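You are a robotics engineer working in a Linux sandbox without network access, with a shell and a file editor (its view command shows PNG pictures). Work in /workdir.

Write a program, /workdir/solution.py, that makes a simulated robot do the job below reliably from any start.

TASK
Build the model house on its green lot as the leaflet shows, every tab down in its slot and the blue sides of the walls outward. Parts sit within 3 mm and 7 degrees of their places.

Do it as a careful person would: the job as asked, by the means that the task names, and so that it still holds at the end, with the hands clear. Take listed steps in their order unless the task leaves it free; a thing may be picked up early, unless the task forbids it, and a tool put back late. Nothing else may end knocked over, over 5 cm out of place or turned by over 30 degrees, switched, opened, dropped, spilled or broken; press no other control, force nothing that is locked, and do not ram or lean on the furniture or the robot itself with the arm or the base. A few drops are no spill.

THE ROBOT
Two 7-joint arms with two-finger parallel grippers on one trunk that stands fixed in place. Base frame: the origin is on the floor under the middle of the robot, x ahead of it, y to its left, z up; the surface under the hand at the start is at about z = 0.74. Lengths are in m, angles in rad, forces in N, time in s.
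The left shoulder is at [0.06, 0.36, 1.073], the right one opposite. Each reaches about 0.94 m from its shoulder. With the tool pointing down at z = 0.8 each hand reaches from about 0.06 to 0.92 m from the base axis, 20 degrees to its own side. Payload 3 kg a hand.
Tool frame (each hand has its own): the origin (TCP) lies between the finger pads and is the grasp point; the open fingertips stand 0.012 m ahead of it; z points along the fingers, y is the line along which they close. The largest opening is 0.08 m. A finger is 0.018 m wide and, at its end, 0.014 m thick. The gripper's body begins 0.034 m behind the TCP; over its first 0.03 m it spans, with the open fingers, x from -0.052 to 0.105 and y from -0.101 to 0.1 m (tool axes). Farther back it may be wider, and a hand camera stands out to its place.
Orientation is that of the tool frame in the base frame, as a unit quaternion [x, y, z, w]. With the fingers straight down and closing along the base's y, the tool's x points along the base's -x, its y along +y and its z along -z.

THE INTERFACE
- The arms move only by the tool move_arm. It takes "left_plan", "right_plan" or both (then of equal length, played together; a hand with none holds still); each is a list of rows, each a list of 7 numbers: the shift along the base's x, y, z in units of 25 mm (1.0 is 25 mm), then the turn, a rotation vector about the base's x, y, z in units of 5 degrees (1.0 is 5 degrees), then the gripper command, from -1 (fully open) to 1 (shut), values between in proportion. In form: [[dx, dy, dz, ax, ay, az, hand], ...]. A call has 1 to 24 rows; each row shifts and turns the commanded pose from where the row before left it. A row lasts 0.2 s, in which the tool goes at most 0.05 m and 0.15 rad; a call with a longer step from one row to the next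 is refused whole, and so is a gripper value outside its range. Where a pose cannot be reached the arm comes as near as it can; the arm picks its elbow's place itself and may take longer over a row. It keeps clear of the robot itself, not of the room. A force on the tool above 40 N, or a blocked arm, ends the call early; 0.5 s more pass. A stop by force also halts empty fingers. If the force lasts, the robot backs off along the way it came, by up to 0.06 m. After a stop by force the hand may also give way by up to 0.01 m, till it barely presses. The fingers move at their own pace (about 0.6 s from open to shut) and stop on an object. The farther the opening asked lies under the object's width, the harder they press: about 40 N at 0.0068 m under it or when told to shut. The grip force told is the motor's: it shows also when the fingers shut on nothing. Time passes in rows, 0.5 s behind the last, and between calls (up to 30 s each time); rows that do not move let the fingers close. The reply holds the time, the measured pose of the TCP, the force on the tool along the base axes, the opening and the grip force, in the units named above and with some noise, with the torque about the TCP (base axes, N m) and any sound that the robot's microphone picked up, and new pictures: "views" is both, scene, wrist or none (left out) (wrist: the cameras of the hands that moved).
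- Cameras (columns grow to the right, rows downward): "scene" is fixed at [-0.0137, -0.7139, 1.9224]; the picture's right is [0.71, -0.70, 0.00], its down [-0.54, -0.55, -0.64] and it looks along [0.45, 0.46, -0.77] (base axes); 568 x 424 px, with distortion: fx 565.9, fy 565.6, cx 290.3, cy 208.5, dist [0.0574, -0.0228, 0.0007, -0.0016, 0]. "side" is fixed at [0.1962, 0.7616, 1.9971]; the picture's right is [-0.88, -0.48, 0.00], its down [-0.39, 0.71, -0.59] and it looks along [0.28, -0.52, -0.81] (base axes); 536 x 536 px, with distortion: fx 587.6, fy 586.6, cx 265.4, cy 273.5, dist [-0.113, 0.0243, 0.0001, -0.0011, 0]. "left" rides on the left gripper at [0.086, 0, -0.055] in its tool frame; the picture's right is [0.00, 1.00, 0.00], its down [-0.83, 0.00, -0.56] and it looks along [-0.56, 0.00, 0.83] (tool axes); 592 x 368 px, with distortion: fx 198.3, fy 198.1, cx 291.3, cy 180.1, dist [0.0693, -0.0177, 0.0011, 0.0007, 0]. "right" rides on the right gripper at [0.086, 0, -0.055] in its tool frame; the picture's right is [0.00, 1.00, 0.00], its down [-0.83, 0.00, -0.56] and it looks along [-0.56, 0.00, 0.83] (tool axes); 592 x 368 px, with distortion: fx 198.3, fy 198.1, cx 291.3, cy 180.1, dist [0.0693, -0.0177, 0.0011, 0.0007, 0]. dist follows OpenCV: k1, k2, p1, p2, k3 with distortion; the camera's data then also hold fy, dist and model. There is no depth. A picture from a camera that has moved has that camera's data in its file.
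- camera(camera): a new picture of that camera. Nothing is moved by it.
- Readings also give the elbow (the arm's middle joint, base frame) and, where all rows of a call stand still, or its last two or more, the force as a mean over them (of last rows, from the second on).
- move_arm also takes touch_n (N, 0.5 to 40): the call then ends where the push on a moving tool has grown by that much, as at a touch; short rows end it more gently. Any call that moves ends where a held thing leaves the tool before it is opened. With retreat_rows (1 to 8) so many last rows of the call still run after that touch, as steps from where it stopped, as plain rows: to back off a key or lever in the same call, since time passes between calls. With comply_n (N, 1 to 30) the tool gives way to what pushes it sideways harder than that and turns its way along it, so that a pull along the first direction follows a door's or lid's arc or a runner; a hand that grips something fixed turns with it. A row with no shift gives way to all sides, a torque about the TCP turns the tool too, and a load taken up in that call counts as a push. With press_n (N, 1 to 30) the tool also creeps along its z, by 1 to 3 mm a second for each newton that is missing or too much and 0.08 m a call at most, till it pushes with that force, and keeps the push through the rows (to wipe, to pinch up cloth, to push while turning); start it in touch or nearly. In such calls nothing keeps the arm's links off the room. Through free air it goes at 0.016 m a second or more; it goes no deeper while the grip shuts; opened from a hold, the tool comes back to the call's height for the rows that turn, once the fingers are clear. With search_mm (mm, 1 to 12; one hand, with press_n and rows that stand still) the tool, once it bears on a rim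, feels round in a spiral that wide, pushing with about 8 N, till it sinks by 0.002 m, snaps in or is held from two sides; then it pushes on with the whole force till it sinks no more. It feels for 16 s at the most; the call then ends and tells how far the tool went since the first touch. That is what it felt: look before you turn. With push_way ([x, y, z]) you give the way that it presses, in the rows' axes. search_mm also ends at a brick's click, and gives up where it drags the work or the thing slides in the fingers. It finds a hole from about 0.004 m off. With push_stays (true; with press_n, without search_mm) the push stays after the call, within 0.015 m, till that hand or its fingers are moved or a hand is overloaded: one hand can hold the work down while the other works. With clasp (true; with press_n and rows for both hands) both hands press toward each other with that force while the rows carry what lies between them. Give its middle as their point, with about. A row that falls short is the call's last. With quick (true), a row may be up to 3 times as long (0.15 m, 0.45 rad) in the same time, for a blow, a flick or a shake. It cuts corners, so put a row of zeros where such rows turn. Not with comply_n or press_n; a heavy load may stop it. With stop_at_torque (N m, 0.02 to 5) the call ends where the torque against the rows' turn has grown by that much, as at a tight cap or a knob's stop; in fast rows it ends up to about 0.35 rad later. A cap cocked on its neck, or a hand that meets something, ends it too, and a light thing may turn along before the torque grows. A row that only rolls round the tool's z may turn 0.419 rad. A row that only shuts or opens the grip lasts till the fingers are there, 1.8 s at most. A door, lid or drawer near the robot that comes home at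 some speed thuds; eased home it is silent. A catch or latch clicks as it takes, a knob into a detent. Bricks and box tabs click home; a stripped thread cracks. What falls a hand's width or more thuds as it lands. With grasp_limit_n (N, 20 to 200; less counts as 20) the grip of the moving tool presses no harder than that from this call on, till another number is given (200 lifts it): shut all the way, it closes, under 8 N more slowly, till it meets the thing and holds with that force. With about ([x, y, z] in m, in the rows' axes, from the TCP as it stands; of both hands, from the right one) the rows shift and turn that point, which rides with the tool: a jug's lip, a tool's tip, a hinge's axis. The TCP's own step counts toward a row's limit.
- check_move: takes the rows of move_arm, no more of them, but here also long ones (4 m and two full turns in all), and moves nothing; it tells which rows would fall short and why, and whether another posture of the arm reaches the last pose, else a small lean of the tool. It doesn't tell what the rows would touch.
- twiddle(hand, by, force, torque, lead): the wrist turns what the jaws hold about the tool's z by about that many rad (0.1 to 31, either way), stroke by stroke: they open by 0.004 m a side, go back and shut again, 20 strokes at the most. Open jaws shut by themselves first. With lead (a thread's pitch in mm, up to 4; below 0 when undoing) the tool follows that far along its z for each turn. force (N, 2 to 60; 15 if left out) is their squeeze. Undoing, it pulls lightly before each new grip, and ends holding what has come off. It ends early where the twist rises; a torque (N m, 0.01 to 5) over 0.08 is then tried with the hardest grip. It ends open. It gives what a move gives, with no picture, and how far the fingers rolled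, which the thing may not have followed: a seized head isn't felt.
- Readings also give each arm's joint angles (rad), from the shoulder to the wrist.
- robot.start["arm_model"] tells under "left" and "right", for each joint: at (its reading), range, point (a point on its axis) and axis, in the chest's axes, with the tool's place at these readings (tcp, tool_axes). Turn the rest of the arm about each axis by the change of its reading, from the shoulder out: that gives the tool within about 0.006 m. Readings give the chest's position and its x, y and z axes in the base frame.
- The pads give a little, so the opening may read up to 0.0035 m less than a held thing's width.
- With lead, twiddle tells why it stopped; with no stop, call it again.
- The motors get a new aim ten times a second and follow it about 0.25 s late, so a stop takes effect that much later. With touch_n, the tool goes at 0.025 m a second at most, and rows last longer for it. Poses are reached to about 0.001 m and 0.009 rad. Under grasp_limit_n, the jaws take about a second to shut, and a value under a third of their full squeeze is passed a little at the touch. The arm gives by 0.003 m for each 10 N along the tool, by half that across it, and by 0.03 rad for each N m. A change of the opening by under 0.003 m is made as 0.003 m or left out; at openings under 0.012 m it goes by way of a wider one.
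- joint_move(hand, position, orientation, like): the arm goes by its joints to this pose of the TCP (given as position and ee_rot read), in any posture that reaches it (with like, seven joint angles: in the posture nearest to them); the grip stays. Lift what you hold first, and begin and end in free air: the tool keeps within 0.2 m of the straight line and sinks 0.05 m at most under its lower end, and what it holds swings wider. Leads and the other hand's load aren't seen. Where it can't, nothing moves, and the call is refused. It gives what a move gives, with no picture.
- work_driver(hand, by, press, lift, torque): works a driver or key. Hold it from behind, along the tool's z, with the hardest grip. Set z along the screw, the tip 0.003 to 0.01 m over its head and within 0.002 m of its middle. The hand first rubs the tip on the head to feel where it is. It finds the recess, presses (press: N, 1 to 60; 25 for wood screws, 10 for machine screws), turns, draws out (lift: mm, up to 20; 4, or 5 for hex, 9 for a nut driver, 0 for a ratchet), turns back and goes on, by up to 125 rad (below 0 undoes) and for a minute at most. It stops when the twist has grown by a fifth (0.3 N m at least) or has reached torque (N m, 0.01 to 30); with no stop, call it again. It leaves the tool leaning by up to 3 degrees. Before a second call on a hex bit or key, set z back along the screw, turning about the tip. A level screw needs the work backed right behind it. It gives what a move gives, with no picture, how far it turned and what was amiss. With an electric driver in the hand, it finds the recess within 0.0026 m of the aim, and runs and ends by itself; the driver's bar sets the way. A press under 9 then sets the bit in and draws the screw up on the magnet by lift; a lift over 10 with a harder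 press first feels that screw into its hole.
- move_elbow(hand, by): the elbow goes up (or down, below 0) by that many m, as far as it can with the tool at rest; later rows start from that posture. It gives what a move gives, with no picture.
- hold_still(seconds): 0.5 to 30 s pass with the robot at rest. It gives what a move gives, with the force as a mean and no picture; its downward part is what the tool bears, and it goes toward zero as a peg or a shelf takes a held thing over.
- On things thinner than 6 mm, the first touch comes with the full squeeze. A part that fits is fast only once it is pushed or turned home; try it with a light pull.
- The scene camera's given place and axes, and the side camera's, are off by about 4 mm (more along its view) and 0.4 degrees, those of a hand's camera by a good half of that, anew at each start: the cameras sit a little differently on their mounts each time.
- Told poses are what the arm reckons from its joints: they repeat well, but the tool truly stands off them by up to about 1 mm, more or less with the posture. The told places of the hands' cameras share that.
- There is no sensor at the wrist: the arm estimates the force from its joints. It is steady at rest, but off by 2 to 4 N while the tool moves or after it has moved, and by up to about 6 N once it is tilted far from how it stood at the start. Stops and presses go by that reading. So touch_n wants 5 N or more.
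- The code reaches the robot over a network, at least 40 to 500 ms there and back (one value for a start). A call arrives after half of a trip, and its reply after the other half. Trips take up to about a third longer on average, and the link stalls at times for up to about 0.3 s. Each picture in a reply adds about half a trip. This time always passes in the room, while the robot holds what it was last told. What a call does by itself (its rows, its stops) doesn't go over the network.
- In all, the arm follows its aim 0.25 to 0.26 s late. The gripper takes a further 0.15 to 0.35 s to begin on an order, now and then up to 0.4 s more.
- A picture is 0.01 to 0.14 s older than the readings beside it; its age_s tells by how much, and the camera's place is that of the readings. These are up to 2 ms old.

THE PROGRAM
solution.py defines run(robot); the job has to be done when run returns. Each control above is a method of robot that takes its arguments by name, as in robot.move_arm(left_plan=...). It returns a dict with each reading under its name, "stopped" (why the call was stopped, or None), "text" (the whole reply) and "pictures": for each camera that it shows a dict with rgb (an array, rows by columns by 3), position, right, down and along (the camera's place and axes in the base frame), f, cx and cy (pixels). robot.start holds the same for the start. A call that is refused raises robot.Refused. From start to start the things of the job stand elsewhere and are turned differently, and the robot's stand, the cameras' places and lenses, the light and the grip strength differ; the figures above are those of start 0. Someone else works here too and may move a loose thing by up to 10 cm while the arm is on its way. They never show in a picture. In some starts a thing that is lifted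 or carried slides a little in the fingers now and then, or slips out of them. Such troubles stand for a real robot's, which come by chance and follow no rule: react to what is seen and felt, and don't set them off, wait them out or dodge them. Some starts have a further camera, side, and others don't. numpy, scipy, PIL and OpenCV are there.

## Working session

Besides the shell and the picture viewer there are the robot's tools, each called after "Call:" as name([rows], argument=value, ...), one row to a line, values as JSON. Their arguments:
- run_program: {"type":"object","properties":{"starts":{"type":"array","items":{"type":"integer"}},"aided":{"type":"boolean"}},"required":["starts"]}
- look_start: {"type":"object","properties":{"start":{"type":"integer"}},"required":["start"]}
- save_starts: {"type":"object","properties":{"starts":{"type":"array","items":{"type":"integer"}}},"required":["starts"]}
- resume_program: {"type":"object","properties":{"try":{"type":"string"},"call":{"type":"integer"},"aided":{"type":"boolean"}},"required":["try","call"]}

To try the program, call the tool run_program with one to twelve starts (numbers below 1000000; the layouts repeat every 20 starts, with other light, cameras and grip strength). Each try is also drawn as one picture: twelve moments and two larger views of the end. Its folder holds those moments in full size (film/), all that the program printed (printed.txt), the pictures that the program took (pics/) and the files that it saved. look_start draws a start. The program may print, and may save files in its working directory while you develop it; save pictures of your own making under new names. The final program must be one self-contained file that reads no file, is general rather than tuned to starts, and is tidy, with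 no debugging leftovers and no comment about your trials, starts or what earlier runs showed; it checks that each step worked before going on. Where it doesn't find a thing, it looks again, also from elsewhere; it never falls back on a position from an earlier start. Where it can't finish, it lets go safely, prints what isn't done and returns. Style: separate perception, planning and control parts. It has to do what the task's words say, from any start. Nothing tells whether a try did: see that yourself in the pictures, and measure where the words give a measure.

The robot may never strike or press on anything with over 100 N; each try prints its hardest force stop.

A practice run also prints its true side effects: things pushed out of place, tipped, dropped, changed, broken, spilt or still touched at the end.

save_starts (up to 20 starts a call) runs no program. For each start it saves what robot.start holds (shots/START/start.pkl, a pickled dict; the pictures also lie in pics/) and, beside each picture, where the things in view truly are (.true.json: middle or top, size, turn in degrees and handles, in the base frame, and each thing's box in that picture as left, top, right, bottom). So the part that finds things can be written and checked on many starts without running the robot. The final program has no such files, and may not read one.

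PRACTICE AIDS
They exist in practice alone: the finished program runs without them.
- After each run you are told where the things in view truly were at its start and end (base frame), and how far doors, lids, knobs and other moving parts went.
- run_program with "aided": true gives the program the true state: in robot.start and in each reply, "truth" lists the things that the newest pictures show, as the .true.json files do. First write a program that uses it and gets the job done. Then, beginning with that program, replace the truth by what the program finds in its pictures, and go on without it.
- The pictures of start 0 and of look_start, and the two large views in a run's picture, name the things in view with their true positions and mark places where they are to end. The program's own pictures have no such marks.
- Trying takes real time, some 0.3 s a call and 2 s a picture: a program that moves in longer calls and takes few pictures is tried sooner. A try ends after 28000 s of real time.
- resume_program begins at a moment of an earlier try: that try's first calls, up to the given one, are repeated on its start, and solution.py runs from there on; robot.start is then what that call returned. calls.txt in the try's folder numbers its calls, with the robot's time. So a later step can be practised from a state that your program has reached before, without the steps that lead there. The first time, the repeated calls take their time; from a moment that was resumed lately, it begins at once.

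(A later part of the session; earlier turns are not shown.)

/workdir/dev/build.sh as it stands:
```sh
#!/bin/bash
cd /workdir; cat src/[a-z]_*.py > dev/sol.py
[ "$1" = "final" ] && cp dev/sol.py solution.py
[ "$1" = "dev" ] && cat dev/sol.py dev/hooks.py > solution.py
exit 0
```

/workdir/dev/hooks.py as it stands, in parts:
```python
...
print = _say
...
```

```bash
cd /workdir; grep -h "plan route\|SAY\|SOUND.*thud\|STOPPED" runs/033_start224/log.txt | grep -v "STOPPED" | cut -c1-150; echo; grep -h "plan route\|SAY" runs/033_start228/log.txt | cut -c1-150; grep -n -B25 -A25 "fence is not seen" runs/033_start224/log.txt | cut -c1-200
```

```text
  41   113   35   plan route hall 0.5s NEW len 0.31 risk 0.003 peak 0.03 hmean 71 hmax 72 OLD False
  68   175   39   plan route cross 0.7s NEW len 0.64 risk 0.023 peak 0.14 hmean 87 hmax 126 OLD False
  98   246   43   plan route cross 0.7s NEW len 0.66 risk 0.014 peak 0.08 hmean 87 hmax 126 OLD False
 131   324   49   plan route window 0.8s NEW len 0.56 risk 0.018 peak 0.10 hmean 92 hmax 127 OLD False
 158   391   55   plan route door 0.8s NEW len 0.86 risk 0.007 peak 0.02 hmean 76 hmax 81 OLD False
 187   459   59   plan route gable 0.8s NEW len 0.80 risk 0.068 peak 0.32 hmean 104 hmax 141 OLD False
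 216   527   64   plan route gable 0.9s NEW len 0.82 risk 0.024 peak 0.07 hmean 102 hmax 140 OLD False
 243   593   71   plan route porch 0.8s NEW len 0.45 risk 0.037 peak 0.16 hmean 102 hmax 124 OLD False
 271   658   75   plan route chimney 0.6s NEW len 0.44 risk 0.014 peak 0.04 hmean 99 hmax 101 OLD False
 306   746   86   plan route roof 0.8s NEW len 0.74 risk 0.048 peak 0.15 hmean 111 hmax 152 OLD False
 335   818   91   plan route cherry 1.1s NEW len 1.03 risk 0.052 peak 0.12 hmean 94 hmax 152 OLD False
 365   896  101   plan route cypress 0.5s NEW len 0.55 risk 0.009 peak 0.05 hmean 73 hmax 112 OLD False
 377   930  104   plan route cypress 0.8s NEW len 0.67 risk 0.098 peak 0.43 hmean 110 hmax 148 OLD False
 408  1009  115   plan route cypress 1.5s NEW len 1.35 risk 0.052 peak 0.09 hmean 116 hmax 161 OLD False
 422  1056  118   plan route cypress 0.7s NEW len 0.43 risk 0.073 peak 0.42 hmean 120 hmax 158 OLD False
 450  1120  125   plan route sign 1.2s NEW len 1.08 risk 0.085 peak 0.23 hmean 103 hmax 175 OLD False
 478  1192  132   plan route fence 0.6s NEW len 0.45 risk 0.001 peak 0.01 hmean 52 hmax 61 OLD False
 491  1220  135 SAY setback: the fence is not seen to be seated
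 511  1282  154 SAY the house is built

  42   106   32   plan route hall 0.5s NEW len 0.50 risk 0.030 peak 0.11 hmean 71 hmax 71 OLD False
  71   164   37   plan route cross 0.9s NEW len 0.85 risk 0.067 peak 0.28 hmean 91 hmax 126 OLD False
 101   232   42   plan route cross 0.8s NEW len 0.93 risk 0.079 peak 0.22 hmean 97 hmax 125 OLD False
 130   302   47   plan route window 0.8s NEW len 0.73 risk 0.118 peak 0.46 hmean 101 hmax 128 OLD False
 135   314   48 SAY setback: the window wall or the lot has shifted
 136   319   49   plan route window 0.7s NEW len 0.47 risk 0.073 peak 0.47 hmean 105 hmax 130 OLD False
 147   346   51   plan route window 0.7s NEW len 0.45 risk 0.099 peak 0.47 hmean 114 hmax 136 OLD False
 175   407   56   plan route door 0.8s NEW len 0.77 risk 0.027 peak 0.11 hmean 90 hmax 117 OLD False
 198   458   60   plan route gable 0.8s NEW len 0.81 risk 0.036 peak 0.11 hmean 86 hmax 86 OLD False
 227   519   65   plan route gable 1.1s NEW len 0.70 risk 0.058 peak 0.19 hmean 112 hmax 160 OLD False
 253   578   70   plan route porch 0.6s NEW len 0.33 risk 0.003 peak 0.02 hmean 63 hmax 64 OLD False
 281   635   74   plan route chimney 0.3s NEW len 0.13 risk 0.007 peak 0.08 hmean 97 hmax 98 OLD False
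 324   737   88     plan route cypress 0.9s NEW len 1.00 risk 0.068 peak 0.82 hmean 53 hmax 81 OLD False
 346   795   91   plan route roof 0.9s NEW len 0.51 risk 0.069 peak 0.29 hmean 131 hmax 173 OLD False
 378   862   97   plan route cherry 0.5s NEW len 0.55 risk 0.002 peak 0.01 hmean 57 hmax 72 OLD False
 407   929  107   plan route cypress 0.5s NEW len 0.40 risk 0.008 peak 0.04 hmean 66 hmax 118 OLD False
 419   963  110   plan route cypress 0.9s NEW len 0.81 risk 0.161 peak 0.39 hmean 156 hmax 189 OLD False
 463  1055  122   plan route cypress 1.1s NEW len 1.00 risk 0.224 peak 0.37 hmean 200 hmax 236 OLD False
 491  1125  128   plan route sign 0.9s NEW len 0.97 risk 0.017 peak 0.04 hmean 74 hmax 95 OLD False
 522  1194  136   plan route fence 0.9s NEW len 0.83 risk 0.009 peak 0.03 hmean 68 hmax 101 OLD False
 549  1266  152 SAY the house is built
377- 463  1150  128  fit_with_lot part c2.0 e0.75 n1749 ok lot c2.3 e0.84 n24394 ok dlot [ 0.  -0.4  0. ] [ 0. -0. -0.] seat [ 0.2 -0.2 -1.5] [ 0.3  0.6 -0.2] slack ['[-0.3 -0.3 -0.5] [ 0.1 -0.1 -0.1]
378- 463  1150  128 install fence
379- 463  1150  128  locate fence
380- 466  1160  128   raise_elbow right 0.08->0.05
381- 471  1172  130   search fence v2 c2.1 e0.63 n3781 ok at [513. 505. 763.] z[  3. -19.  98.] 
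382- 471  1172  130  take fence
383- 471  1172  132   pick left tilt11 g[ 0.   0.  28.8] o21
384- 471  1172  132   pick_up fence
385- 474  1181  132    confirm True c2.4 e0.74 n1226 ok [-0.1  0.5 -0. ] [-0.1  0.1 -0.7] 
386- 475  1185  132    feel left - left [-0.2  0.6  0.3] [ 0.2  0.1 -0.1] F[-0.4  1.7  1.2] w21.4
387- 476  1188  132    feel left - left [-0.4  0.3 -0.8] [ 0.2  0.1 -0.1] F[-1.   1.1  0.8] w21.4
388- 477  1189  132    take w4.3 F[-0.7  0.6  0.3]
389- 478  1192  132    feel left - left [0.2 0.1 0. ] [0. 0. 0.] F[-0.4  1.1 -1.1] w4.3
390- 478  1192  132  place left tilt7 k3 c2.6
391- 478  1192  132  insert left
392- 478  1192  132   plan route fence 0.6s NEW len 0.45 risk 0.001 peak 0.01 hmean 52 hmax 61 OLD False
393- 481  1205  133   post_observer d(tool) [150. 192. 143.]
394- 483  1205  133   fit_in_hand c1.9 e0.72 n2499 ok in tool [ 0.   0.2 -1. ] [-0.   0.4  0. ] 
395- 483  1205  134   fit_with_lot part c1.8 e0.70 n2589 ok lot c2.7 e0.92 n31957 ok dlot [-0.3  0.2 -0.5] [-0.  0.  0.] seat [-0.1  3.3 28. ] [-6.8 -0.1  0.2] slack ['[-0.1 -0.   0.3] [-0. -0. -0.]']
396- 483  1205  134   lower left
397- 484  1211  134    feel left - left [-0.7  0.6 -0.4] [ 0.2 -0.1  0.2] F[-1.1  0.7  1.7] w4.3
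398- 485  1214  134    feel left - left [-0.1  0.5  0.3] [ 0.2 -0.1  0.1] F[-1.  -0.1  1.7] w4.3
399- 487  1214  134   fit_in_hand c1.9 e0.62 n2287 ok in tool [ 0.1 -0.1  0.8] [ 0.   0.4 -0. ] 
400- 487  1214  134   fit_with_lot part c2.0 e0.63 n2225 ok lot c2.5 e0.90 n30390 ok dlot [ 0.2 -0.1  0.1] [-0.  0.  0.] seat [-0.4  0.6  1.7] [-6.9  1.1  0.1] slack ['[-0.1 -0.   0.3] [-0. -0. -0.]']
401- 491  1220  135  fit_with_lot part c1.8 e0.53 n2599 BAD lot c2.7 e0.92 n33644 ok dlot [-0.2  0.2 -0.1] [-0.  0.  0.] seat [ 0.6  0.1 -0.9] [-0.2  0.4 -0.2] slack ['[-0.   0.1  0.3] [-0. -0. -0.]']
402: 491  1220  135 SAY setback: the fence is not seen to be seated
403: 491  1220  135 recover Setback('the fence is not seen to be seated')
404- 491  1220  135 install fence
405- 491  1220  135  locate fence
406- 496  1232  137   search fence v2 c0.1 e0.56 n2900 BAD at [586. 125. 769.] z[  0.  -0. 100.] 
407- 498  1241  137   raise_elbow right 0.15->0.04
408- 501  1247  140   search fence v3 c0.9 e0.61 n4769 ok at [586. 125. 769.] z[  0.  -0. 100.] 
409- 501  1247  141  fit_with_lot part c1.0 e0.68 n4619 ok lot c2.5 e0.87 n45382 ok dlot [ 0.2 -0.5 -0.2] [-0.  0. -0.] seat [ 0.1  0.2 -0.7] [-0.5  0.1  0.1] slack ['[-0.5 -0.3 -0.2] [-0.  -0.1 -0. ]
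410- 501  1247  141 mend
411- 507  1263  142   raise_elbow left 0.12->0.07
412- 508  1263  143   fit_with_lot part c0.0 e0.00 n0 BAD lot c2.6 e0.94 n54880 ok dlot [-0.1  1.1  0.3] [0. 0. 0.] seat [ 0.1 -1.1 -0.3] [-0. -0. -0.] slack ['[-0.  -0.2 -0.8] [0. 0. 0.]', '[ 0.3 -0.
413- 508  1263  144   fit_with_lot part c0.0 e0.00 n0 BAD lot c2.6 e0.94 n54423 ok dlot [0.  0.1 0.1] [0. 0. 0.] seat [ 0.1 -0.  -0. ] [ 0. -0. -0.] slack ['[-0.  -0.2 -0.9] [0.1 0.  0. ]', '[ 0.3 -0.
414- 508  1263  144   fit_with_lot part c0.0 e0.00 n0 BAD lot c2.6 e0.94 n54437 ok dlot [ 0. -0.  0.] [ 0.  0. -0.] seat [-0. -0. -0.] [ 0. -0.  0.] slack ['[-0.  -0.2 -0.9] [0.1 0.  0. ]', '[ 0.3 -0.
415- 508  1263  145   fit_with_lot part c0.0 e0.00 n0 BAD lot c2.6 e0.94 n54322 ok dlot [ 0. -0.  0.] [0. 0. 0.] seat [-0.  0. -0.] [-0. -0. -0.] slack ['[-0.  -0.2 -0.8] [0. 0. 0.]', '[ 0.3 -0.1 -0.1
416- 508  1263  146   fit_with_lot part c2.5 e0.92 n957 ok lot c2.6 e0.94 n54316 ok dlot [ 0. -0.  0.] [ 0.  0. -0.] seat [ 0.1  0.2 -0. ] [ 0.2  0.1 -0.4] slack ['[-0.  -0.1 -0.8] [0. 0. 0.]', '[ 0.3
417- 508  1263  146   fit_with_lot part c2.4 e0.90 n2641 ok lot c2.6 e0.94 n54439 ok dlot [-0.  0. -0.] [0. 0. 0.] seat [-0.2 -0.2  0.3] [ 0.3 -0.4 -0.3] slack ['[-0.  -0.2 -0.8] [0.1 0.  0. ]', '[ 0.
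418- 508  1263  147   fit_with_lot part c2.6 e0.94 n4076 ok lot c2.6 e0.94 n54707 ok dlot [-0.  0. -0.] [-0.  0.  0.] seat [-0.1  0.  -0.4] [ 0.3 -0.   0.3] slack ['[ 0.  -0.2 -0.8] [0.1 0.  0. ]', '[
419- 508  1263  148   fit_with_lot part c2.0 e0.74 n2697 ok lot c2.6 e0.94 n54390 ok dlot [-0. -0. -0.] [ 0.  0. -0.] seat [-0.2  0.  -0.1] [0.4 0.1 0. ] slack ['[-0.1 -0.2 -0.8] [0.1 0.  0. ]', '[ 0.
420- 508  1263  148   fit_with_lot part c1.6 e0.81 n7998 ok lot c2.6 e0.94 n54985 ok dlot [ 0.1 -0.   0. ] [-0.  0.  0.] seat [-0.1 -0.1 -0.4] [-0.1  0.1 -0. ] slack ['[ 0.  -0.1 -0.8] [0.1 0.  0. ]',
421- 508  1263  149   fit_with_lot part c2.8 e0.76 n54436 ok lot c2.6 e0.93 n54565 ok dlot [-0.  -0.  -0.1] [ 0. -0. -0.] seat [0.3 0.2 0. ] [ 0.4  0.  -0.1] slack ['[ 0.  -0.1 -0.6] [ 0.1 -0.   0.1]'
422- 508  1263  150   fit_with_lot part c2.6 e0.89 n6577 ok lot c2.6 e0.94 n54720 ok dlot [0. 0. 0.] [-0. -0.  0.] seat [0.3 0.2 0.1] [-0.1 -0.2 -0. ] slack ['[-0.  -0.1 -0.8] [0.1 0.  0. ]', '[ 0.4 -
423- 508  1263  151   fit_with_lot part c2.2 e0.92 n2969 ok lot c2.6 e0.94 n54418 ok dlot [-0.  0.  0.] [-0.  0. -0.] seat [-0.  -0.3  0.3] [ 0.1  0.1 -0. ] slack ['[-0.  -0.2 -0.8] [0. 0. 0.]', '[ 0.
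424- 508  1263  152   fit_with_lot part c1.9 e0.81 n3470 ok lot c2.6 e0.94 n54387 ok dlot [0. 0. 0.] [ 0. -0. -0.] seat [-0.1  0.1  0.4] [ 0.  -0.2  0. ] slack ['[-0.  -0.2 -0.8] [0.1 0.  0. ]', '[ 0.
425- 508  1263  153   fit_with_lot part c1.6 e0.80 n1835 ok lot c2.6 e0.94 n55335 ok dlot [ 0.1 -0.2  0.1] [ 0.  0. -0.] seat [ 0.2 -0.2 -0.6] [-0.1  0.7 -0. ] slack ['[-0.1  0.  -0.8] [ 0.1 -0.   0.1
426- 508  1263  154   fit_with_lot part c1.1 e0.66 n3839 ok lot c2.6 e0.93 n55118 ok dlot [-0.  -0.2 -0. ] [0. 0. 0.] seat [ 0.1 -0.2 -0.7] [-0.3  0.3 -0. ] slack ['[-0.4  0.2 -0.6] [0.1 0.  0. ]', '[
427- 508  1263  154  inspect []
428- 508  1263  154 withdraw
```

```bash
cd /workdir; dev/build.sh final; md5sum solution.py; cp solution.py /tmp/solution_034.py; rm -rf /tmp/src_034; cp -r src /tmp/src_034; tail -12 solution.py
```

```text
6415e92727e3983ed2fba66ca3ad0e12  solution.py
                hand.set_down(self.world.table.height)


def run(robot):
    builder = Builder(robot)
    for stage in (builder.build, lambda: builder.persist(builder.withdraw), builder.release):
        try:
            stage()
        except (Impasse, Setback) as reason:
            print('stopped:', reason)
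    missing = [part.kind.name for part in builder.steps if part not in builder.placed or part in builder.flawed]
    print('not done: ' + ', '.join(missing) if missing else 'the house is built')
```

Call:
run_program(starts=[230,231,232,233,234,235,236,237,238,239])

```text
start 230: the program ran to its end; ended at 1033 s after 501 calls; force stops 0; side effects: none; picture: runs/034_start230/film.png
truly, at the start (base frame, m): model lot middle [0.598, -0.028, 0.751], turned 1.0 degrees; notched hall wall middle [0.68, 0.179, 0.778], turned 20.0 degrees; cross wall middle [0.669, 0.21, 0.778], turned 20.0 degrees; cross wall middle [0.657, 0.242, 0.778], turned 20.0 degrees; window wall middle [0.645, 0.274, 0.779], turned 20.0 degrees; door wall middle [0.633, 0.306, 0.779], turned 20.0 degrees; gable wall middle [0.622, 0.338, 0.793], turned 20.0 degrees; gable wall middle [0.61, 0.37, 0.793], turned 20.0 degrees; picket fence middle [0.598, 0.402, 0.764], turned 20.0 degrees; model chimney middle [0.565, -0.21, 0.804], turned -90.0 degrees; model porch middle [0.402, -0.378, 0.766], turned 70.0 degrees; model cypress middle [0.595, -0.525, 0.753], turned 166.0 degrees; model cypress middle [0.501, -0.311, 0.756], turned -96.0 degrees; model cherry tree middle [0.427, -0.223, 0.774], turned 57.0 degrees; model yard sign middle [0.446, -0.426, 0.768], turned -179.0 degrees; model roof middle [0.869, -0.372, 0.764], turned -118.0 degrees
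truly, at the end (base frame, m): model lot middle [0.598, -0.028, 0.751], turned 1.0 degrees; notched hall wall middle [0.588, 0.002, 0.783], turned 1.0 degrees; cross wall middle [0.556, 0.001, 0.783], turned -89.0 degrees; cross wall middle [0.62, 0.002, 0.783], turned -89.0 degrees; window wall middle [0.587, 0.054, 0.785], turned -179.0 degrees; door wall middle [0.589, -0.05, 0.785], turned 1.0 degrees; gable wall middle [0.501, 0.0, 0.798], turned -89.0 degrees; gable wall middle [0.675, 0.003, 0.798], turned 91.0 degrees; picket fence middle [0.63, -0.117, 0.769], turned -179.0 degrees; model chimney middle [0.688, 0.004, 0.809], turned 1.0 degrees; model porch middle [0.554, -0.067, 0.78], turned -179.0 degrees; model cypress middle [0.469, 0.039, 0.801], turned 147.0 degrees; model cypress middle [0.47, -0.009, 0.801], turned -92.0 degrees; model cherry tree middle [0.72, -0.086, 0.787], turned 11.0 degrees; model yard sign middle [0.489, -0.102, 0.781], turned 1.0 degrees; model roof middle [0.588, 0.002, 0.836], turned 1.0 degrees
the house is built

start 231: the program ran to its end; ended at 1214 s after 521 calls; force stops 0; side effects: none; picture: runs/034_start231/film.png
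truly, at the start (base frame, m): model lot middle [0.696, 0.084, 0.751], turned 10.0 degrees; notched hall wall middle [0.677, 0.264, 0.778], turned 9.0 degrees; cross wall middle [0.672, 0.298, 0.778], turned 9.0 degrees; cross wall middle [0.667, 0.331, 0.778], turned 9.0 degrees; window wall middle [0.661, 0.365, 0.779], turned 9.0 degrees; door wall middle [0.656, 0.399, 0.779], turned 9.0 degrees; gable wall middle [0.651, 0.432, 0.793], turned 9.0 degrees; gable wall middle [0.646, 0.466, 0.793], turned 9.0 degrees; picket fence middle [0.641, 0.499, 0.764], turned 9.0 degrees; model chimney middle [0.665, -0.16, 0.804], turned -90.0 degrees; model porch middle [0.518, -0.294, 0.766], turned 71.0 degrees; model cypress middle [0.752, -0.109, 0.753], turned 90.0 degrees; model cypress middle [0.663, -0.486, 0.753], turned -6.0 degrees; model cherry tree middle [0.665, -0.371, 0.782], turned -90.0 degrees; model yard sign middle [0.474, -0.071, 0.768], turned -18.0 degrees; model roof middle [0.818, -0.278, 0.764], turned -63.0 degrees
truly, at the end (base frame, m): model lot middle [0.696, 0.084, 0.751], turned 10.0 degrees; notched hall wall middle [0.681, 0.112, 0.783], turned 10.0 degrees; cross wall middle [0.65, 0.107, 0.783], turned -80.0 degrees; cross wall middle [0.713, 0.118, 0.783], turned -80.0 degrees; window wall middle [0.672, 0.163, 0.785], turned -170.0 degrees; door wall middle [0.69, 0.061, 0.785], turned 10.0 degrees; gable wall middle [0.596, 0.097, 0.798], turned -80.0 degrees; gable wall middle [0.767, 0.127, 0.798], turned 100.0 degrees; picket fence middle [0.741, 0.001, 0.769], turned 10.0 degrees; model chimney middle [0.78, 0.129, 0.809], turned -170.0 degrees; model porch middle [0.658, 0.039, 0.78], turned 10.0 degrees; model cypress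 middle [0.566, 0.084, 0.801], turned -70.0 degrees; model cypress middle [0.558, 0.131, 0.801], turned 80.0 degrees; model cherry tree middle [0.825, 0.046, 0.787], turned -170.0 degrees; model yard sign middle [0.599, -0.006, 0.781], turned 10.0 degrees; model roof middle [0.682, 0.112, 0.836], turned 10.0 degrees
the house is built

start 232: the program ran to its end; ended at 712 s after 366 calls; force stops 0; side effects: none; picture: runs/034_start232/film.png
truly, at the start (base frame, m): model lot middle [0.713, 0.002, 0.751], turned -87.0 degrees; notched hall wall middle [0.683, 0.241, 0.778], turned 29.0 degrees; cross wall middle [0.667, 0.271, 0.778], turned 29.0 degrees; cross wall middle [0.651, 0.3, 0.778], turned 29.0 degrees; window wall middle [0.634, 0.33, 0.779], turned 29.0 degrees; door wall middle [0.618, 0.36, 0.779], turned 29.0 degrees; gable wall middle [0.602, 0.39, 0.793], turned 29.0 degrees; gable wall middle [0.586, 0.42, 0.793], turned 29.0 degrees; picket fence middle [0.569, 0.45, 0.764], turned 29.0 degrees; model chimney middle [0.64, -0.227, 0.804], turned -91.0 degrees; model porch middle [0.543, -0.487, 0.766], turned -6.0 degrees; model cypress middle [0.527, -0.081, 0.753], turned 65.0 degrees; model cypress middle [0.666, -0.545, 0.753], turned -17.0 degrees; model cherry tree middle [0.465, -0.274, 0.774], turned 132.0 degrees; model yard sign middle [0.563, -0.554, 0.768], turned -51.0 degrees; model roof middle [0.884, -0.354, 0.764], turned -104.0 degrees
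truly, at the end (base frame, m): model lot middle [0.713, 0.002, 0.751], turned -87.0 degrees; notched hall wall middle [0.743, 0.013, 0.783], turned 93.0 degrees; cross wall middle [0.741, 0.045, 0.783], turned 3.0 degrees; cross wall middle [0.745, -0.019, 0.783], turned -177.0 degrees; window wall middle [0.795, 0.016, 0.785], turned 93.0 degrees; door wall middle [0.691, 0.01, 0.785], turned -87.0 degrees; gable wall middle [0.738, 0.1, 0.798], turned -177.0 degrees; gable wall middle [0.748, -0.074, 0.798], turned 3.0 degrees; picket fence middle [0.569, 0.45, 0.764], turned 29.0 degrees; model chimney middle [0.748, -0.087, 0.809], turned -87.0 degrees; model porch middle [0.673, 0.045, 0.78], turned -87.0 degrees; model cypress middle [0.527, -0.081, 0.753], turned 65.0 degrees; model cypress middle [0.666, -0.545, 0.753], turned -17.0 degrees; model cherry tree middle [0.465, -0.274, 0.774], turned 132.0 degrees; model yard sign middle [0.563, -0.554, 0.768], turned -51.0 degrees; model roof middle [0.884, -0.354, 0.764], turned -104.0 degrees
nt
setback: the left hand did not get where it was sent
setback: the left hand did not get where it was sent
setback: the left hand did not get where it was sent
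setback: the left hand did not get where it was sent
setback: the left hand did not get where it was sent
setback: the left hand did not get where it was sent
setback: the left hand did not get where it was sent
setback: the left hand did not get where it was sent
setback: the left hand did not get where it was sent
setback: the left hand did not get where it was sent
setback: the left hand did not get where it was sent
setback: the left hand did not get where it was sent
setback: the left hand did not get where it was sent
setback: the left hand did not get where it was sent
setback: the left hand did not get where it was sent
setback: the left hand did not get where it was sent
setback: the left hand did not get where it was sent
setback: the left hand did not get where it was sent
setback: the left hand did not get where it was sent
setback: the left hand did not get where it was sent
stopped: the left hand did not get where it was sent
setback: the left hand did not get where it was sent
setback: the left hand did not get where it was sent
setback: the left hand did not get where it was sent
setback: the left hand did not get where it was sent
setback: the left hand did not get where it was sent
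setback: the left hand did not get where it was sent
setback: the left hand did not get where it was sent
setback: the left hand did not get where it was sent
setback: the left hand did not get where it was sent
setback: the left hand did not get where it was sent
setback: the left hand did not get where it was sent
setback: the left hand did not get where it was sent
setback: the left hand did not get where it was sent
setback: the left hand did not get where it was sent
setback: the left hand did not get where it was sent
setback: the left hand did not get where it was sent
setback: the left hand did not get where it was sent
setback: the left hand did not get where it was sent
setback: the left hand did not get where it was sent
setback: the left hand did not get where it was sent
setback: the left hand did not get where it was sent
setback: the left hand did not get where it was sent
setback: the left hand did not get where it was sent
setback: the left hand did not get where it was sent
stopped: the left hand did not get where it was sent
not done: roof, cherry tree, cypress, cypress, sign, fence

start 233: the program ran to its end; ended at 1152 s after 510 calls; force stops 0; side effects: none; picture: runs/034_start233/film.png
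truly, at the start (base frame, m): model lot middle [0.568, 0.058, 0.751], turned 178.0 degrees; notched hall wall middle [0.681, 0.296, 0.778], turned 2.0 degrees; cross wall middle [0.68, 0.33, 0.778], turned 2.0 degrees; cross wall middle [0.679, 0.364, 0.778], turned 2.0 degrees; window wall middle [0.677, 0.398, 0.779], turned 2.0 degrees; door wall middle [0.676, 0.432, 0.779], turned 2.0 degrees; gable wall middle [0.675, 0.466, 0.793], turned 2.0 degrees; gable wall middle [0.674, 0.5, 0.793], turned 2.0 degrees; picket fence middle [0.672, 0.534, 0.764], turned 2.0 degrees; model chimney middle [0.565, -0.16, 0.804], turned -90.0 degrees; model porch middle [0.799, -0.061, 0.766], turned 61.0 degrees; model cypress middle [0.493, -0.228, 0.753], turned -154.0 degrees; model cypress middle [0.57, -0.502, 0.753], turned 152.0 degrees; model cherry tree middle [0.436, -0.354, 0.774], turned 73.0 degrees; model yard sign middle [0.637, -0.148, 0.768], turned -18.0 degrees; model roof middle [0.775, -0.378, 0.764], turned 23.0 degrees
truly, at the end (base frame, m): model lot middle [0.569, 0.058, 0.751], turned 178.0 degrees; notched hall wall middle [0.578, 0.028, 0.783], turned -2.0 degrees; cross wall middle [0.61, 0.026, 0.783], turned -92.0 degrees; cross wall middle [0.546, 0.029, 0.783], turned -92.0 degrees; window wall middle [0.576, -0.024, 0.785], turned -2.0 degrees; door wall middle [0.58, 0.079, 0.785], turned 178.0 degrees; gable wall middle [0.665, 0.025, 0.799], turned 88.0 degrees; gable wall middle [0.49, 0.03, 0.799], turned -92.0 degrees; picket fence middle [0.542, 0.149, 0.769], turned -2.0 degrees; model chimney middle [0.477, 0.031, 0.809], turned 178.0 degrees; model porch middle [0.615, 0.094, 0.78], turned -2.0 degrees; model cypress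 middle [0.696, 0.032, 0.801], turned -50.0 degrees; model cypress middle [0.694, -0.016, 0.801], turned -127.0 degrees; model cherry tree middle [0.451, 0.122, 0.787], turned 172.0 degrees; model yard sign middle [0.682, 0.126, 0.781], turned 178.0 degrees; model roof middle [0.579, 0.028, 0.836], turned 178.0 degrees
setback: the fence is not seen to be seated
the house is built

start 234: the program ran to its end; ended at 1137 s after 518 calls; force stops 0; side effects: none; picture: runs/034_start234/film.png
truly, at the start (base frame, m): model lot middle [0.696, 0.054, 0.751], turned -97.0 degrees; notched hall wall middle [0.749, 0.281, 0.778], turned 2.0 degrees; cross wall middle [0.748, 0.315, 0.778], turned 2.0 degrees; cross wall middle [0.747, 0.349, 0.778], turned 2.0 degrees; window wall middle [0.746, 0.383, 0.779], turned 2.0 degrees; door wall middle [0.745, 0.417, 0.779], turned 2.0 degrees; gable wall middle [0.744, 0.451, 0.793], turned 2.0 degrees; gable wall middle [0.743, 0.485, 0.793], turned 2.0 degrees; picket fence middle [0.742, 0.519, 0.764], turned 2.0 degrees; model chimney middle [0.68, -0.153, 0.804], turned -89.0 degrees; model porch middle [0.491, -0.128, 0.766], turned 97.0 degrees; model cypress middle [0.602, -0.263, 0.753], turned -117.0 degrees; model cypress middle [0.629, -0.351, 0.753], turned 29.0 degrees; model cherry tree middle [0.821, -0.412, 0.774], turned 168.0 degrees; model yard sign middle [0.563, -0.412, 0.768], turned 116.0 degrees; model roof middle [0.879, -0.284, 0.764], turned -172.0 degrees
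truly, at the end (base frame, m): model lot middle [0.696, 0.054, 0.751], turned -97.0 degrees; notched hall wall middle [0.728, 0.06, 0.783], turned -97.0 degrees; cross wall middle [0.732, 0.092, 0.783], turned -7.0 degrees; cross wall middle [0.724, 0.028, 0.783], turned 173.0 degrees; window wall middle [0.779, 0.054, 0.785], turned 83.0 degrees; door wall middle [0.676, 0.067, 0.785], turned -97.0 degrees; gable wall middle [0.738, 0.147, 0.798], turned 173.0 degrees; gable wall middle [0.717, -0.026, 0.798], turned -7.0 degrees; picket fence middle [0.604, 0.035, 0.769], turned -97.0 degrees; model chimney middle [0.715, -0.039, 0.809], turned -96.0 degrees; model porch middle [0.664, 0.103, 0.78], turned -97.0 degrees; model cypress middle [0.734, 0.178, 0.801], turned -12.0 degrees; model cypress middle [0.781, 0.172, 0.801], turned -41.0 degrees; model cherry tree middle [0.623, -0.057, 0.787], turned 113.0 degrees; model yard sign middle [0.638, 0.173, 0.781], turned -97.0 degrees; model roof middle [0.727, 0.059, 0.836], turned -97.0 degrees
setback: the roof is not seen where it was
the house is built

start 235: the program ran to its end; ended at 1843 s after 666 calls; force stops 0; side effects: none; picture: runs/034_start235/film.png
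truly, at the start (base frame, m): model lot middle [0.589, -0.037, 0.751], turned -17.0 degrees; notched hall wall middle [0.692, 0.187, 0.778], turned 0.0 degrees; cross wall middle [0.692, 0.221, 0.778], turned 0.0 degrees; cross wall middle [0.692, 0.255, 0.778], turned 0.0 degrees; window wall middle [0.692, 0.289, 0.779], turned 0.0 degrees; door wall middle [0.692, 0.323, 0.779], turned 0.0 degrees; gable wall middle [0.692, 0.357, 0.793], turned 0.0 degrees; gable wall middle [0.692, 0.391, 0.793], turned 0.0 degrees; picket fence middle [0.692, 0.425, 0.764], turned 0.0 degrees; model chimney middle [0.572, -0.288, 0.804], turned -88.0 degrees; model porch middle [0.506, -0.549, 0.76], turned 166.0 degrees; model cypress middle [0.514, -0.586, 0.753], turned -158.0 degrees; model cypress middle [0.532, -0.479, 0.753], turned -172.0 degrees; model cherry tree middle [0.381, -0.306, 0.774], turned -162.0 degrees; model yard sign middle [0.645, -0.575, 0.745], turned 100.0 degrees; model roof middle [0.81, -0.448, 0.764], turned 157.0 degrees
truly, at the end (base frame, m): model lot middle [0.589, -0.037, 0.751], turned -17.0 degrees; notched hall wall middle [0.588, -0.005, 0.783], turned -17.0 degrees; cross wall middle [0.557, 0.004, 0.783], turned -107.0 degrees; cross wall middle [0.619, -0.015, 0.783], turned -107.0 degrees; window wall middle [0.603, 0.045, 0.785], turned 163.0 degrees; door wall middle [0.573, -0.055, 0.785], turned -16.0 degrees; gable wall middle [0.504, 0.019, 0.799], turned -106.0 degrees; gable wall middle [0.672, -0.03, 0.798], turned 73.0 degrees; picket fence middle [0.626, 0.103, 0.742], turned -9.0 degrees; model chimney middle [0.685, -0.034, 0.809], turned -16.0 degrees; model porch middle [0.535, -0.061, 0.78], turned -17.0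 degrees; model cypress middle [0.473, 0.02, 0.801], turned 93.0 degrees; model cypress middle [0.486, 0.066, 0.801], turned -141.0 degrees; model cherry tree middle [0.687, -0.129, 0.787], turned -146.0 degrees; model yard sign middle [0.462, -0.074, 0.781], turned -17.0 degrees; model roof middle [0.589, -0.006, 0.836], turned -16.0 degrees
setback: the cherry tree is not seen where it was
setback: the cypress slipped out of the fingers
setback: the fence slipped out of the fingers
setback: there was no room to take the fence
setback: there was no room to take the fence
setback: there was no room to take the fence
setback: there was no room to take the fence
setback: there was no room to take the fence
setback: there was no room to take the fence
setback: there was no room to take the fence
setback: there was no room to take the fence
setback: there was no room to take the fence
setback: there was no room to take the fence
setback: there was no room to take the fence
setback: there was no room to take the fence
setback: there was no room to take the fence
setback: there was no room to take the fence
setback: there was no room to take the fence
setback: there was no room to take the fence
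setback: there was no room to take the fence
setback: there was no room to take the fence
setback: there was no room to take the fence
setback: there was no room to take the fence
setback: there was no room to take the fence
setback: there was no room to take the fence
setback: there was no room to take the fence
stopped: there was no room to take the fence
not done: fence

start 236: the program ran to its end; ended at 1177 s after 546 calls; force stops 0; side effects: none; picture: runs/034_start236/film.png
truly, at the start (base frame, m): model lot middle [0.713, 0.06, 0.751], turned -179.0 degrees; notched hall wall middle [0.619, 0.237, 0.778], turned 21.0 degrees; cross wall middle [0.607, 0.269, 0.778], turned 21.0 degrees; cross wall middle [0.595, 0.301, 0.778], turned 21.0 degrees; window wall middle [0.582, 0.332, 0.779], turned 21.0 degrees; door wall middle [0.57, 0.364, 0.779], turned 21.0 degrees; gable wall middle [0.558, 0.396, 0.793], turned 21.0 degrees; gable wall middle [0.545, 0.427, 0.793], turned 21.0 degrees; picket fence middle [0.533, 0.459, 0.764], turned 21.0 degrees; model chimney middle [0.615, -0.21, 0.804], turned -90.0 degrees; model porch middle [0.49, -0.261, 0.766], turned 16.0 degrees; model cypress middle [0.55, -0.182, 0.753], turned 113.0 degrees; model cypress middle [0.653, -0.54, 0.753], turned 136.0 degrees; model cherry tree middle [0.573, -0.551, 0.774], turned -70.0 degrees; model yard sign middle [0.755, -0.313, 0.768], turned 65.0 degrees; model roof middle [0.769, -0.145, 0.764], turned -178.0 degrees
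truly, at the end (base frame, m): model lot middle [0.713, 0.06, 0.751], turned -179.0 degrees; notched hall wall middle [0.723, 0.031, 0.783], turned 1.0 degrees; cross wall middle [0.755, 0.032, 0.783], turned 91.0 degrees; cross wall middle [0.691, 0.03, 0.783], turned -89.0 degrees; window wall middle [0.724, -0.021, 0.785], turned 1.0 degrees; door wall middle [0.722, 0.083, 0.785], turned -179.0 degrees; gable wall middle [0.81, 0.033, 0.798], turned 91.0 degrees; gable wall middle [0.636, 0.029, 0.798], turned -89.0 degrees; picket fence middle [0.681, 0.15, 0.769], turned 1.0 degrees; model chimney middle [0.623, 0.029, 0.809], turned -179.0 degrees; model porch middle [0.757, 0.099, 0.78], turned 0.0 degrees; model cypress middle [0.841, 0.041, 0.801], turned -107.0 degrees; model cypress middle [0.842, -0.007, 0.801], turned -153.0 degrees; model cherry tree middle [0.592, 0.118, 0.787], turned 78.0 degrees; model yard sign middle [0.822, 0.135, 0.781], turned -179.0 degrees; model roof middle [0.724, 0.031, 0.836], turned -179.0 degrees
setback: the roof is not seen where it was
setback: the cypress is not seen to be seated
setback: the sign has to be taken anew
the house is built

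start 237: the program ran to its end; ended at 1466 s after 590 calls; force stops 0; side effects: none; picture: runs/034_start237/film.png
truly, at the start (base frame, m): model lot middle [0.679, 0.014, 0.751], turned 174.0 degrees; notched hall wall middle [0.769, 0.235, 0.778], turned -6.0 degrees; cross wall middle [0.773, 0.268, 0.778], turned -6.0 degrees; cross wall middle [0.777, 0.302, 0.778], turned -6.0 degrees; window wall middle [0.78, 0.336, 0.779], turned -6.0 degrees; door wall middle [0.784, 0.37, 0.779], turned -6.0 degrees; gable wall middle [0.788, 0.404, 0.793], turned -6.0 degrees; gable wall middle [0.792, 0.437, 0.793], turned -6.0 degrees; picket fence middle [0.796, 0.471, 0.764], turned -6.0 degrees; model chimney middle [0.665, -0.21, 0.804], turned -90.0 degrees; model porch middle [0.568, -0.166, 0.766], turned -30.0 degrees; model cypress middle [0.608, -0.532, 0.753], turned 95.0 degrees; model cypress middle [0.566, -0.359, 0.753], turned 115.0 degrees; model cherry tree middle [0.7, -0.585, 0.774], turned 158.0 degrees; model yard sign middle [0.781, -0.407, 0.768], turned -58.0 degrees; model roof middle [0.847, -0.258, 0.764], turned -78.0 degrees
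truly, at the end (base frame, m): model lot middle [0.679, 0.014, 0.751], turned 174.0 degrees; notched hall wall middle [0.687, -0.017, 0.783], turned -6.0 degrees; cross wall middle [0.718, -0.02, 0.783], turned -96.0 degrees; cross wall middle [0.655, -0.014, 0.783], turned -96.0 degrees; window wall middle [0.682, -0.069, 0.785], turned -6.0 degrees; door wall middle [0.692, 0.034, 0.785], turned 175.0 degrees; gable wall middle [0.773, -0.026, 0.798], turned 84.0 degrees; gable wall middle [0.6, -0.009, 0.798], turned -96.0 degrees; picket fence middle [0.658, 0.106, 0.769], turned -6.0 degrees; model chimney middle [0.586, -0.007, 0.809], turned 175.0 degrees; model porch middle [0.728, 0.047, 0.78], turned 175.0 degrees; model cypress middle [0.8, -0.069, 0.801], turned -115.0 degrees; model cypress middle [0.805, -0.021, 0.801], turned -114.0 degrees; model cherry tree middle [0.566, 0.085, 0.787], turned -82.0 degrees; model yard sign middle [0.797, 0.075, 0.781], turned 175.0 degrees; model roof middle [0.686, -0.017, 0.836], turned 174.0 degrees
setback: the sign is not seen to be seated
setback: the fence is not seen to be seated
the house is built

start 238: the program ran to its end; ended at 1037 s after 484 calls; force stops 0; side effects: none; picture: runs/034_start238/film.png
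truly, at the start (base frame, m): model lot middle [0.646, -0.003, 0.751], turned -89.0 degrees; notched hall wall middle [0.624, 0.216, 0.778], turned -11.0 degrees; cross wall middle [0.63, 0.25, 0.778], turned -11.0 degrees; cross wall middle [0.636, 0.283, 0.778], turned -11.0 degrees; window wall middle [0.643, 0.317, 0.779], turned -11.0 degrees; door wall middle [0.649, 0.35, 0.779], turned -11.0 degrees; gable wall middle [0.655, 0.383, 0.793], turned -11.0 degrees; gable wall middle [0.662, 0.417, 0.793], turned -11.0 degrees; picket fence middle [0.668, 0.45, 0.764], turned -11.0 degrees; model chimney middle [0.615, -0.21, 0.804], turned -90.0 degrees; model porch middle [0.677, -0.339, 0.766], turned -89.0 degrees; model cypress middle [0.523, -0.282, 0.753], turned -126.0 degrees; model cypress middle [0.428, -0.479, 0.753], turned -4.0 degrees; model cherry tree middle [0.416, -0.406, 0.774], turned 133.0 degrees; model yard sign middle [0.869, -0.091, 0.768], turned 163.0 degrees; model roof middle [0.837, -0.345, 0.764], turned -121.0 degrees
truly, at the end (base frame, m): model lot middle [0.646, -0.003, 0.751], turned -89.0 degrees; notched hall wall middle [0.676, 0.007, 0.783], turned -89.0 degrees; cross wall middle [0.676, 0.039, 0.783], turned 1.0 degrees; cross wall middle [0.676, -0.025, 0.783], turned 1.0 degrees; window wall middle [0.728, 0.008, 0.785], turned 91.0 degrees; door wall middle [0.624, 0.006, 0.785], turned -89.0 degrees; gable wall middle [0.675, 0.094, 0.798], turned -179.0 degrees; gable wall middle [0.677, -0.08, 0.798], turned 1.0 degrees; picket fence middle [0.557, -0.034, 0.769], turned -89.0 degrees; model chimney middle [0.677, -0.094, 0.809], turned -89.0 degrees; model porch middle [0.608, 0.042, 0.78], turned -90.0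 degrees; model cypress middle [0.715, 0.126, 0.801], turned -18.0 degrees; model cypress middle [0.667, 0.125, 0.801], turned 163.0 degrees; model cherry tree middle [0.588, -0.124, 0.787], turned 145.0 degrees; model yard sign middle [0.573, 0.107, 0.781], turned -90.0 degrees; model roof middle [0.676, 0.006, 0.836], turned -89.0 degrees
the house is built

start 239: the program ran to its end; ended at 1252 s after 568 calls; force stops 0; side effects: none; picture: runs/034_start239/film.png
truly, at the start (base frame, m): model lot middle [0.623, -0.078, 0.751], turned -166.0 degrees; notched hall wall middle [0.677, 0.142, 0.778], turned 7.0 degrees; cross wall middle [0.673, 0.176, 0.778], turned 7.0 degrees; cross wall middle [0.669, 0.21, 0.778], turned 7.0 degrees; window wall middle [0.665, 0.243, 0.779], turned 7.0 degrees; door wall middle [0.661, 0.277, 0.779], turned 7.0 degrees; gable wall middle [0.656, 0.311, 0.793], turned 7.0 degrees; gable wall middle [0.652, 0.345, 0.793], turned 7.0 degrees; picket fence middle [0.648, 0.378, 0.764], turned 7.0 degrees; model chimney middle [0.665, -0.31, 0.804], turned -90.0 degrees; model porch middle [0.522, -0.393, 0.766], turned 158.0 degrees; model cypress middle [0.836, -0.187, 0.753], turned -51.0 degrees; model cypress middle [0.606, -0.558, 0.756], turned -72.0 degrees; model cherry tree middle [0.749, -0.502, 0.774], turned 179.0 degrees; model yard sign middle [0.56, -0.463, 0.768], turned -77.0 degrees; model roof middle [0.888, -0.483, 0.764], turned -105.0 degrees
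truly, at the end (base frame, m): model lot middle [0.623, -0.078, 0.751], turned -166.0 degrees; notched hall wall middle [0.641, -0.104, 0.783], turned -166.0 degrees; cross wall middle [0.672, -0.097, 0.783], turned -76.0 degrees; cross wall middle [0.61, -0.112, 0.783], turned -76.0 degrees; window wall middle [0.653, -0.155, 0.785], turned 14.0 degrees; door wall middle [0.628, -0.054, 0.785], turned -166.0 degrees; gable wall middle [0.725, -0.083, 0.798], turned 104.0 degrees; gable wall middle [0.556, -0.126, 0.798], turned -76.0 degrees; picket fence middle [0.572, 0.002, 0.769], turned 14.0 degrees; model chimney middle [0.543, -0.129, 0.809], turned -166.0 degrees; model porch middle [0.658, -0.03, 0.78], turned -166.0 degrees; model cypress middle [0.753, -0.068, 0.801], turned 163.0 degrees; model cypress middle [0.765, -0.114, 0.801], turned 110.0 degrees; model cherry tree middle [0.493, -0.049, 0.787], turned 153.0 degrees; model yard sign middle [0.713, 0.019, 0.781], turned -166.0 degrees; model roof middle [0.641, -0.104, 0.836], turned -166.0 degrees
setback: there was no room to take the roof
setback: there was no room to take the cypress
the house is built
```

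```bash
cd /workdir; ls runs/034_start232 runs/034_start232/film; uniq -c runs/034_start232/printed.txt | head; cat runs/034_start232/calls.txt | sed -n '295,335p' | cut -c1-260
```

```text
runs/034_start232:
calls.txt
film
film.png
pics
printed.txt
solution.py

runs/034_start232/film:
00_0s.png
01_52s.png
02_82s.png
03_110s.png
04_141s.png
05_179s.png
06_244s.png
07_311s.png
08_391s.png
09_489s.png
10_605s.png
11_712s.png
      1 setback: the gable or the lot has shifted
      1 setback: the gable has shifted in the fingers
     24 setback: the left hand did not get where it was sent
      1 stopped: the left hand did not get where it was sent
     24 setback: the left hand did not get where it was sent
      1 stopped: the left hand did not get where it was sent
      1 not done: roof, cherry tree, cypress, cypress, sign, fence
295 623.1 s move_arm
296 623.3 s camera
297 627.9 s move_arm
298 628.0 s camera
299 630.3 s move_arm
300 633.0 s move_arm
301 633.1 s camera
302 636.8 s move_arm
303 638.9 s move_arm
304 640.1 s move_arm
305 642.1 s move_arm
306 645.8 s move_arm
307 651.5 s move_arm
308 651.7 s camera
309 651.9 s camera
310 657.0 s move_arm
311 660.6 s move_arm
312 661.6 s move_arm
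313 661.7 s camera
314 661.9 s camera
315 663.4 s move_arm
316 665.4 s move_arm
317 665.5 s camera
318 665.8 s camera
319 668.2 s move_arm
320 669.1 s move_arm
321 670.1 s move_arm
322 671.1 s move_arm
323 672.1 s move_arm
324 673.0 s move_arm
325 674.0 s move_arm
326 675.0 s move_arm
327 676.0 s move_arm
328 676.9 s move_arm
329 677.9 s move_arm
330 678.9 s move_arm
331 679.8 s move_arm
332 680.8 s move_arm
333 681.8 s move_arm
334 682.8 s move_arm
335 683.7 s move_arm
```

View /workdir/runs/034_start232/film.png

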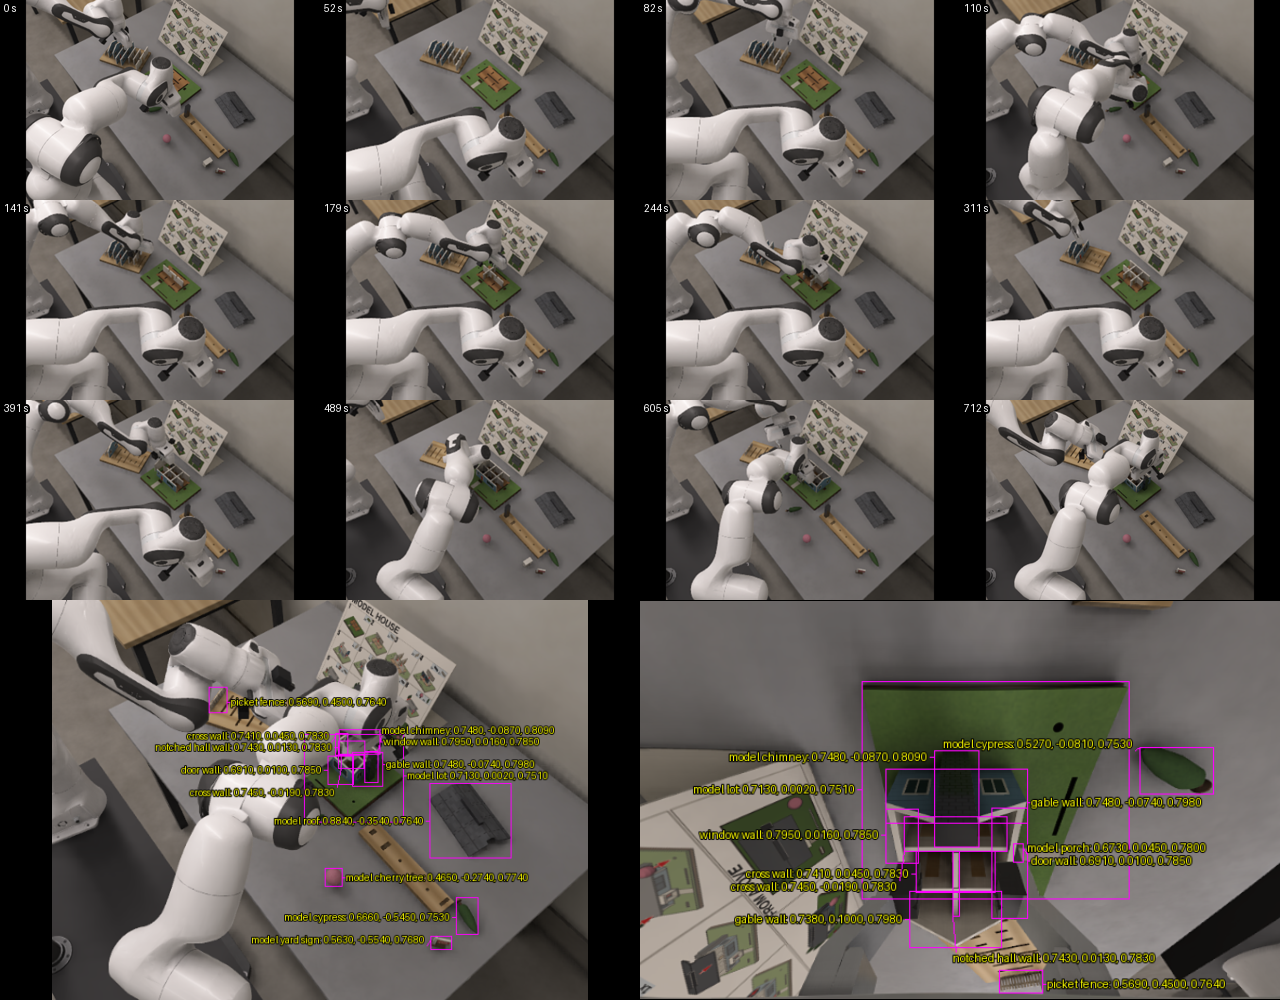

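```bash
cd /workdir; cat > solution.py <<'EOF'
import pickle
def run(robot):
    s = dict(robot.start); s.pop('pictures', None)
    print(s.get('stopped')); print(s.get('text'))
    pickle.dump(s, open('s.pkl', 'wb'))
    for name, plan in (('up', [0,0,1,0,0,0,-1]), ('back', [-1,0,0,0,0,0,-1]), ('left', [0,1,0,0,0,0,-1]), ('down', [0,0,-1,0,0,0,-1])):
        try:
            r = robot.check_move(left_plan=[plan]*3)
            print(name, r['text'][:500])
        except Exception as e: print(name, repr(e))
EOF
```

```text
(no output)
```

Call:
resume_program(try="034_start232", call=320)

```text
start 232: the program ran to its end; ended at 670 s after 4 calls; force stops 0; side effects: none; picture: runs/035_start232/film.png
truly, at the start (base frame, m): model lot middle [0.713, 0.002, 0.751], turned -87.0 degrees; notched hall wall middle [0.683, 0.241, 0.778], turned 29.0 degrees; cross wall middle [0.667, 0.271, 0.778], turned 29.0 degrees; cross wall middle [0.651, 0.3, 0.778], turned 29.0 degrees; window wall middle [0.634, 0.33, 0.779], turned 29.0 degrees; door wall middle [0.618, 0.36, 0.779], turned 29.0 degrees; gable wall middle [0.602, 0.39, 0.793], turned 29.0 degrees; gable wall middle [0.586, 0.42, 0.793], turned 29.0 degrees; picket fence middle [0.569, 0.45, 0.764], turned 29.0 degrees; model chimney middle [0.64, -0.227, 0.804], turned -91.0 degrees; model porch middle [0.543, -0.487, 0.766], turned -6.0 degrees; model cypress middle [0.527, -0.081, 0.753], turned 65.0 degrees; model cypress middle [0.666, -0.545, 0.753], turned -17.0 degrees; model cherry tree middle [0.465, -0.274, 0.774], turned 132.0 degrees; model yard sign middle [0.563, -0.554, 0.768], turned -51.0 degrees; model roof middle [0.884, -0.354, 0.764], turned -104.0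 degrees
truly, at the end (base frame, m): model lot middle [0.713, 0.002, 0.751], turned -87.0 degrees; notched hall wall middle [0.743, 0.013, 0.783], turned 93.0 degrees; cross wall middle [0.741, 0.045, 0.783], turned 3.0 degrees; cross wall middle [0.745, -0.019, 0.783], turned -177.0 degrees; window wall middle [0.795, 0.016, 0.785], turned 93.0 degrees; door wall middle [0.691, 0.01, 0.785], turned -87.0 degrees; gable wall middle [0.738, 0.1, 0.798], turned -177.0 degrees; gable wall middle [0.748, -0.074, 0.798], turned 3.0 degrees; picket fence middle [0.569, 0.45, 0.764], turned 29.0 degrees; model chimney middle [0.748, -0.087, 0.809], turned -87.0 degrees; model porch middle [0.673, 0.045, 0.78], turned -87.0 degrees; model cypress middle [0.527, -0.081, 0.753], turned 65.0 degrees; model cypress middle [0.666, -0.545, 0.753], turned -17.0 degrees; model cherry tree middle [0.465, -0.274, 0.774], turned 132.0 degrees; model yard sign middle [0.563, -0.554, 0.768], turned -51.0 degrees; model roof middle [0.884, -0.354, 0.764], turned -104.0 degrees
None
t: 669.1
left_position: [0.5668, 0.0099, 1.1177]
left_ee_rot: [0.239, 0.89, -0.101, 0.375]
left_force: [0.0, -0.4, 2.1]
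left_wrist_torque: [-0.21, 0.1, -0.24]
left_gripper_width: 0.0792
left_finger_force: 0.1
left_joint angles: [0.129, -0.063, 0.442, 2.346, -0.264, 0.058, 0.314]
left_elbow: [0.1101, 0.318, 1.3932]
left hand out of reach, approached as far as the arm can: row 1 (row 1: the arm would meet the other arm; short by 0.022 m and 0.0 rad)
right_position: [0.7484, -0.0874, 0.9004]
right_ee_rot: [0.726, -0.688, 0.0, 0.002]
right_force: [0.4, -0.8, -0.3]
right_wrist_torque: [0.14, -0.05, 0.14]
right_gripper_width: 0.0336
right_finger_force: 0.0
right_joint angles: [0.438, 0.791, -0.084, 1.33, 0.066, 1.028, -1.279]
right_elbow: [0.3192, -0.246, 1.2371]
left joints allow a turn about the tool's z of: [1.222, 0.0]
chest position: [-0.0001, -0.0, 1.0729]
chest axes: [[1.0, 0.0, 0.0], [0.0, 1.0, 0.0], [0.0, 0.0, 1.0]]
up left hand would fall short: row 1, 2, 3 (row 1: the arm would meet the other arm; short by 0.025 m and 0.0 rad; another posture of the arm reaches the last pose)
back every row is in reach
left every row is in reach
down every row is in reach
```

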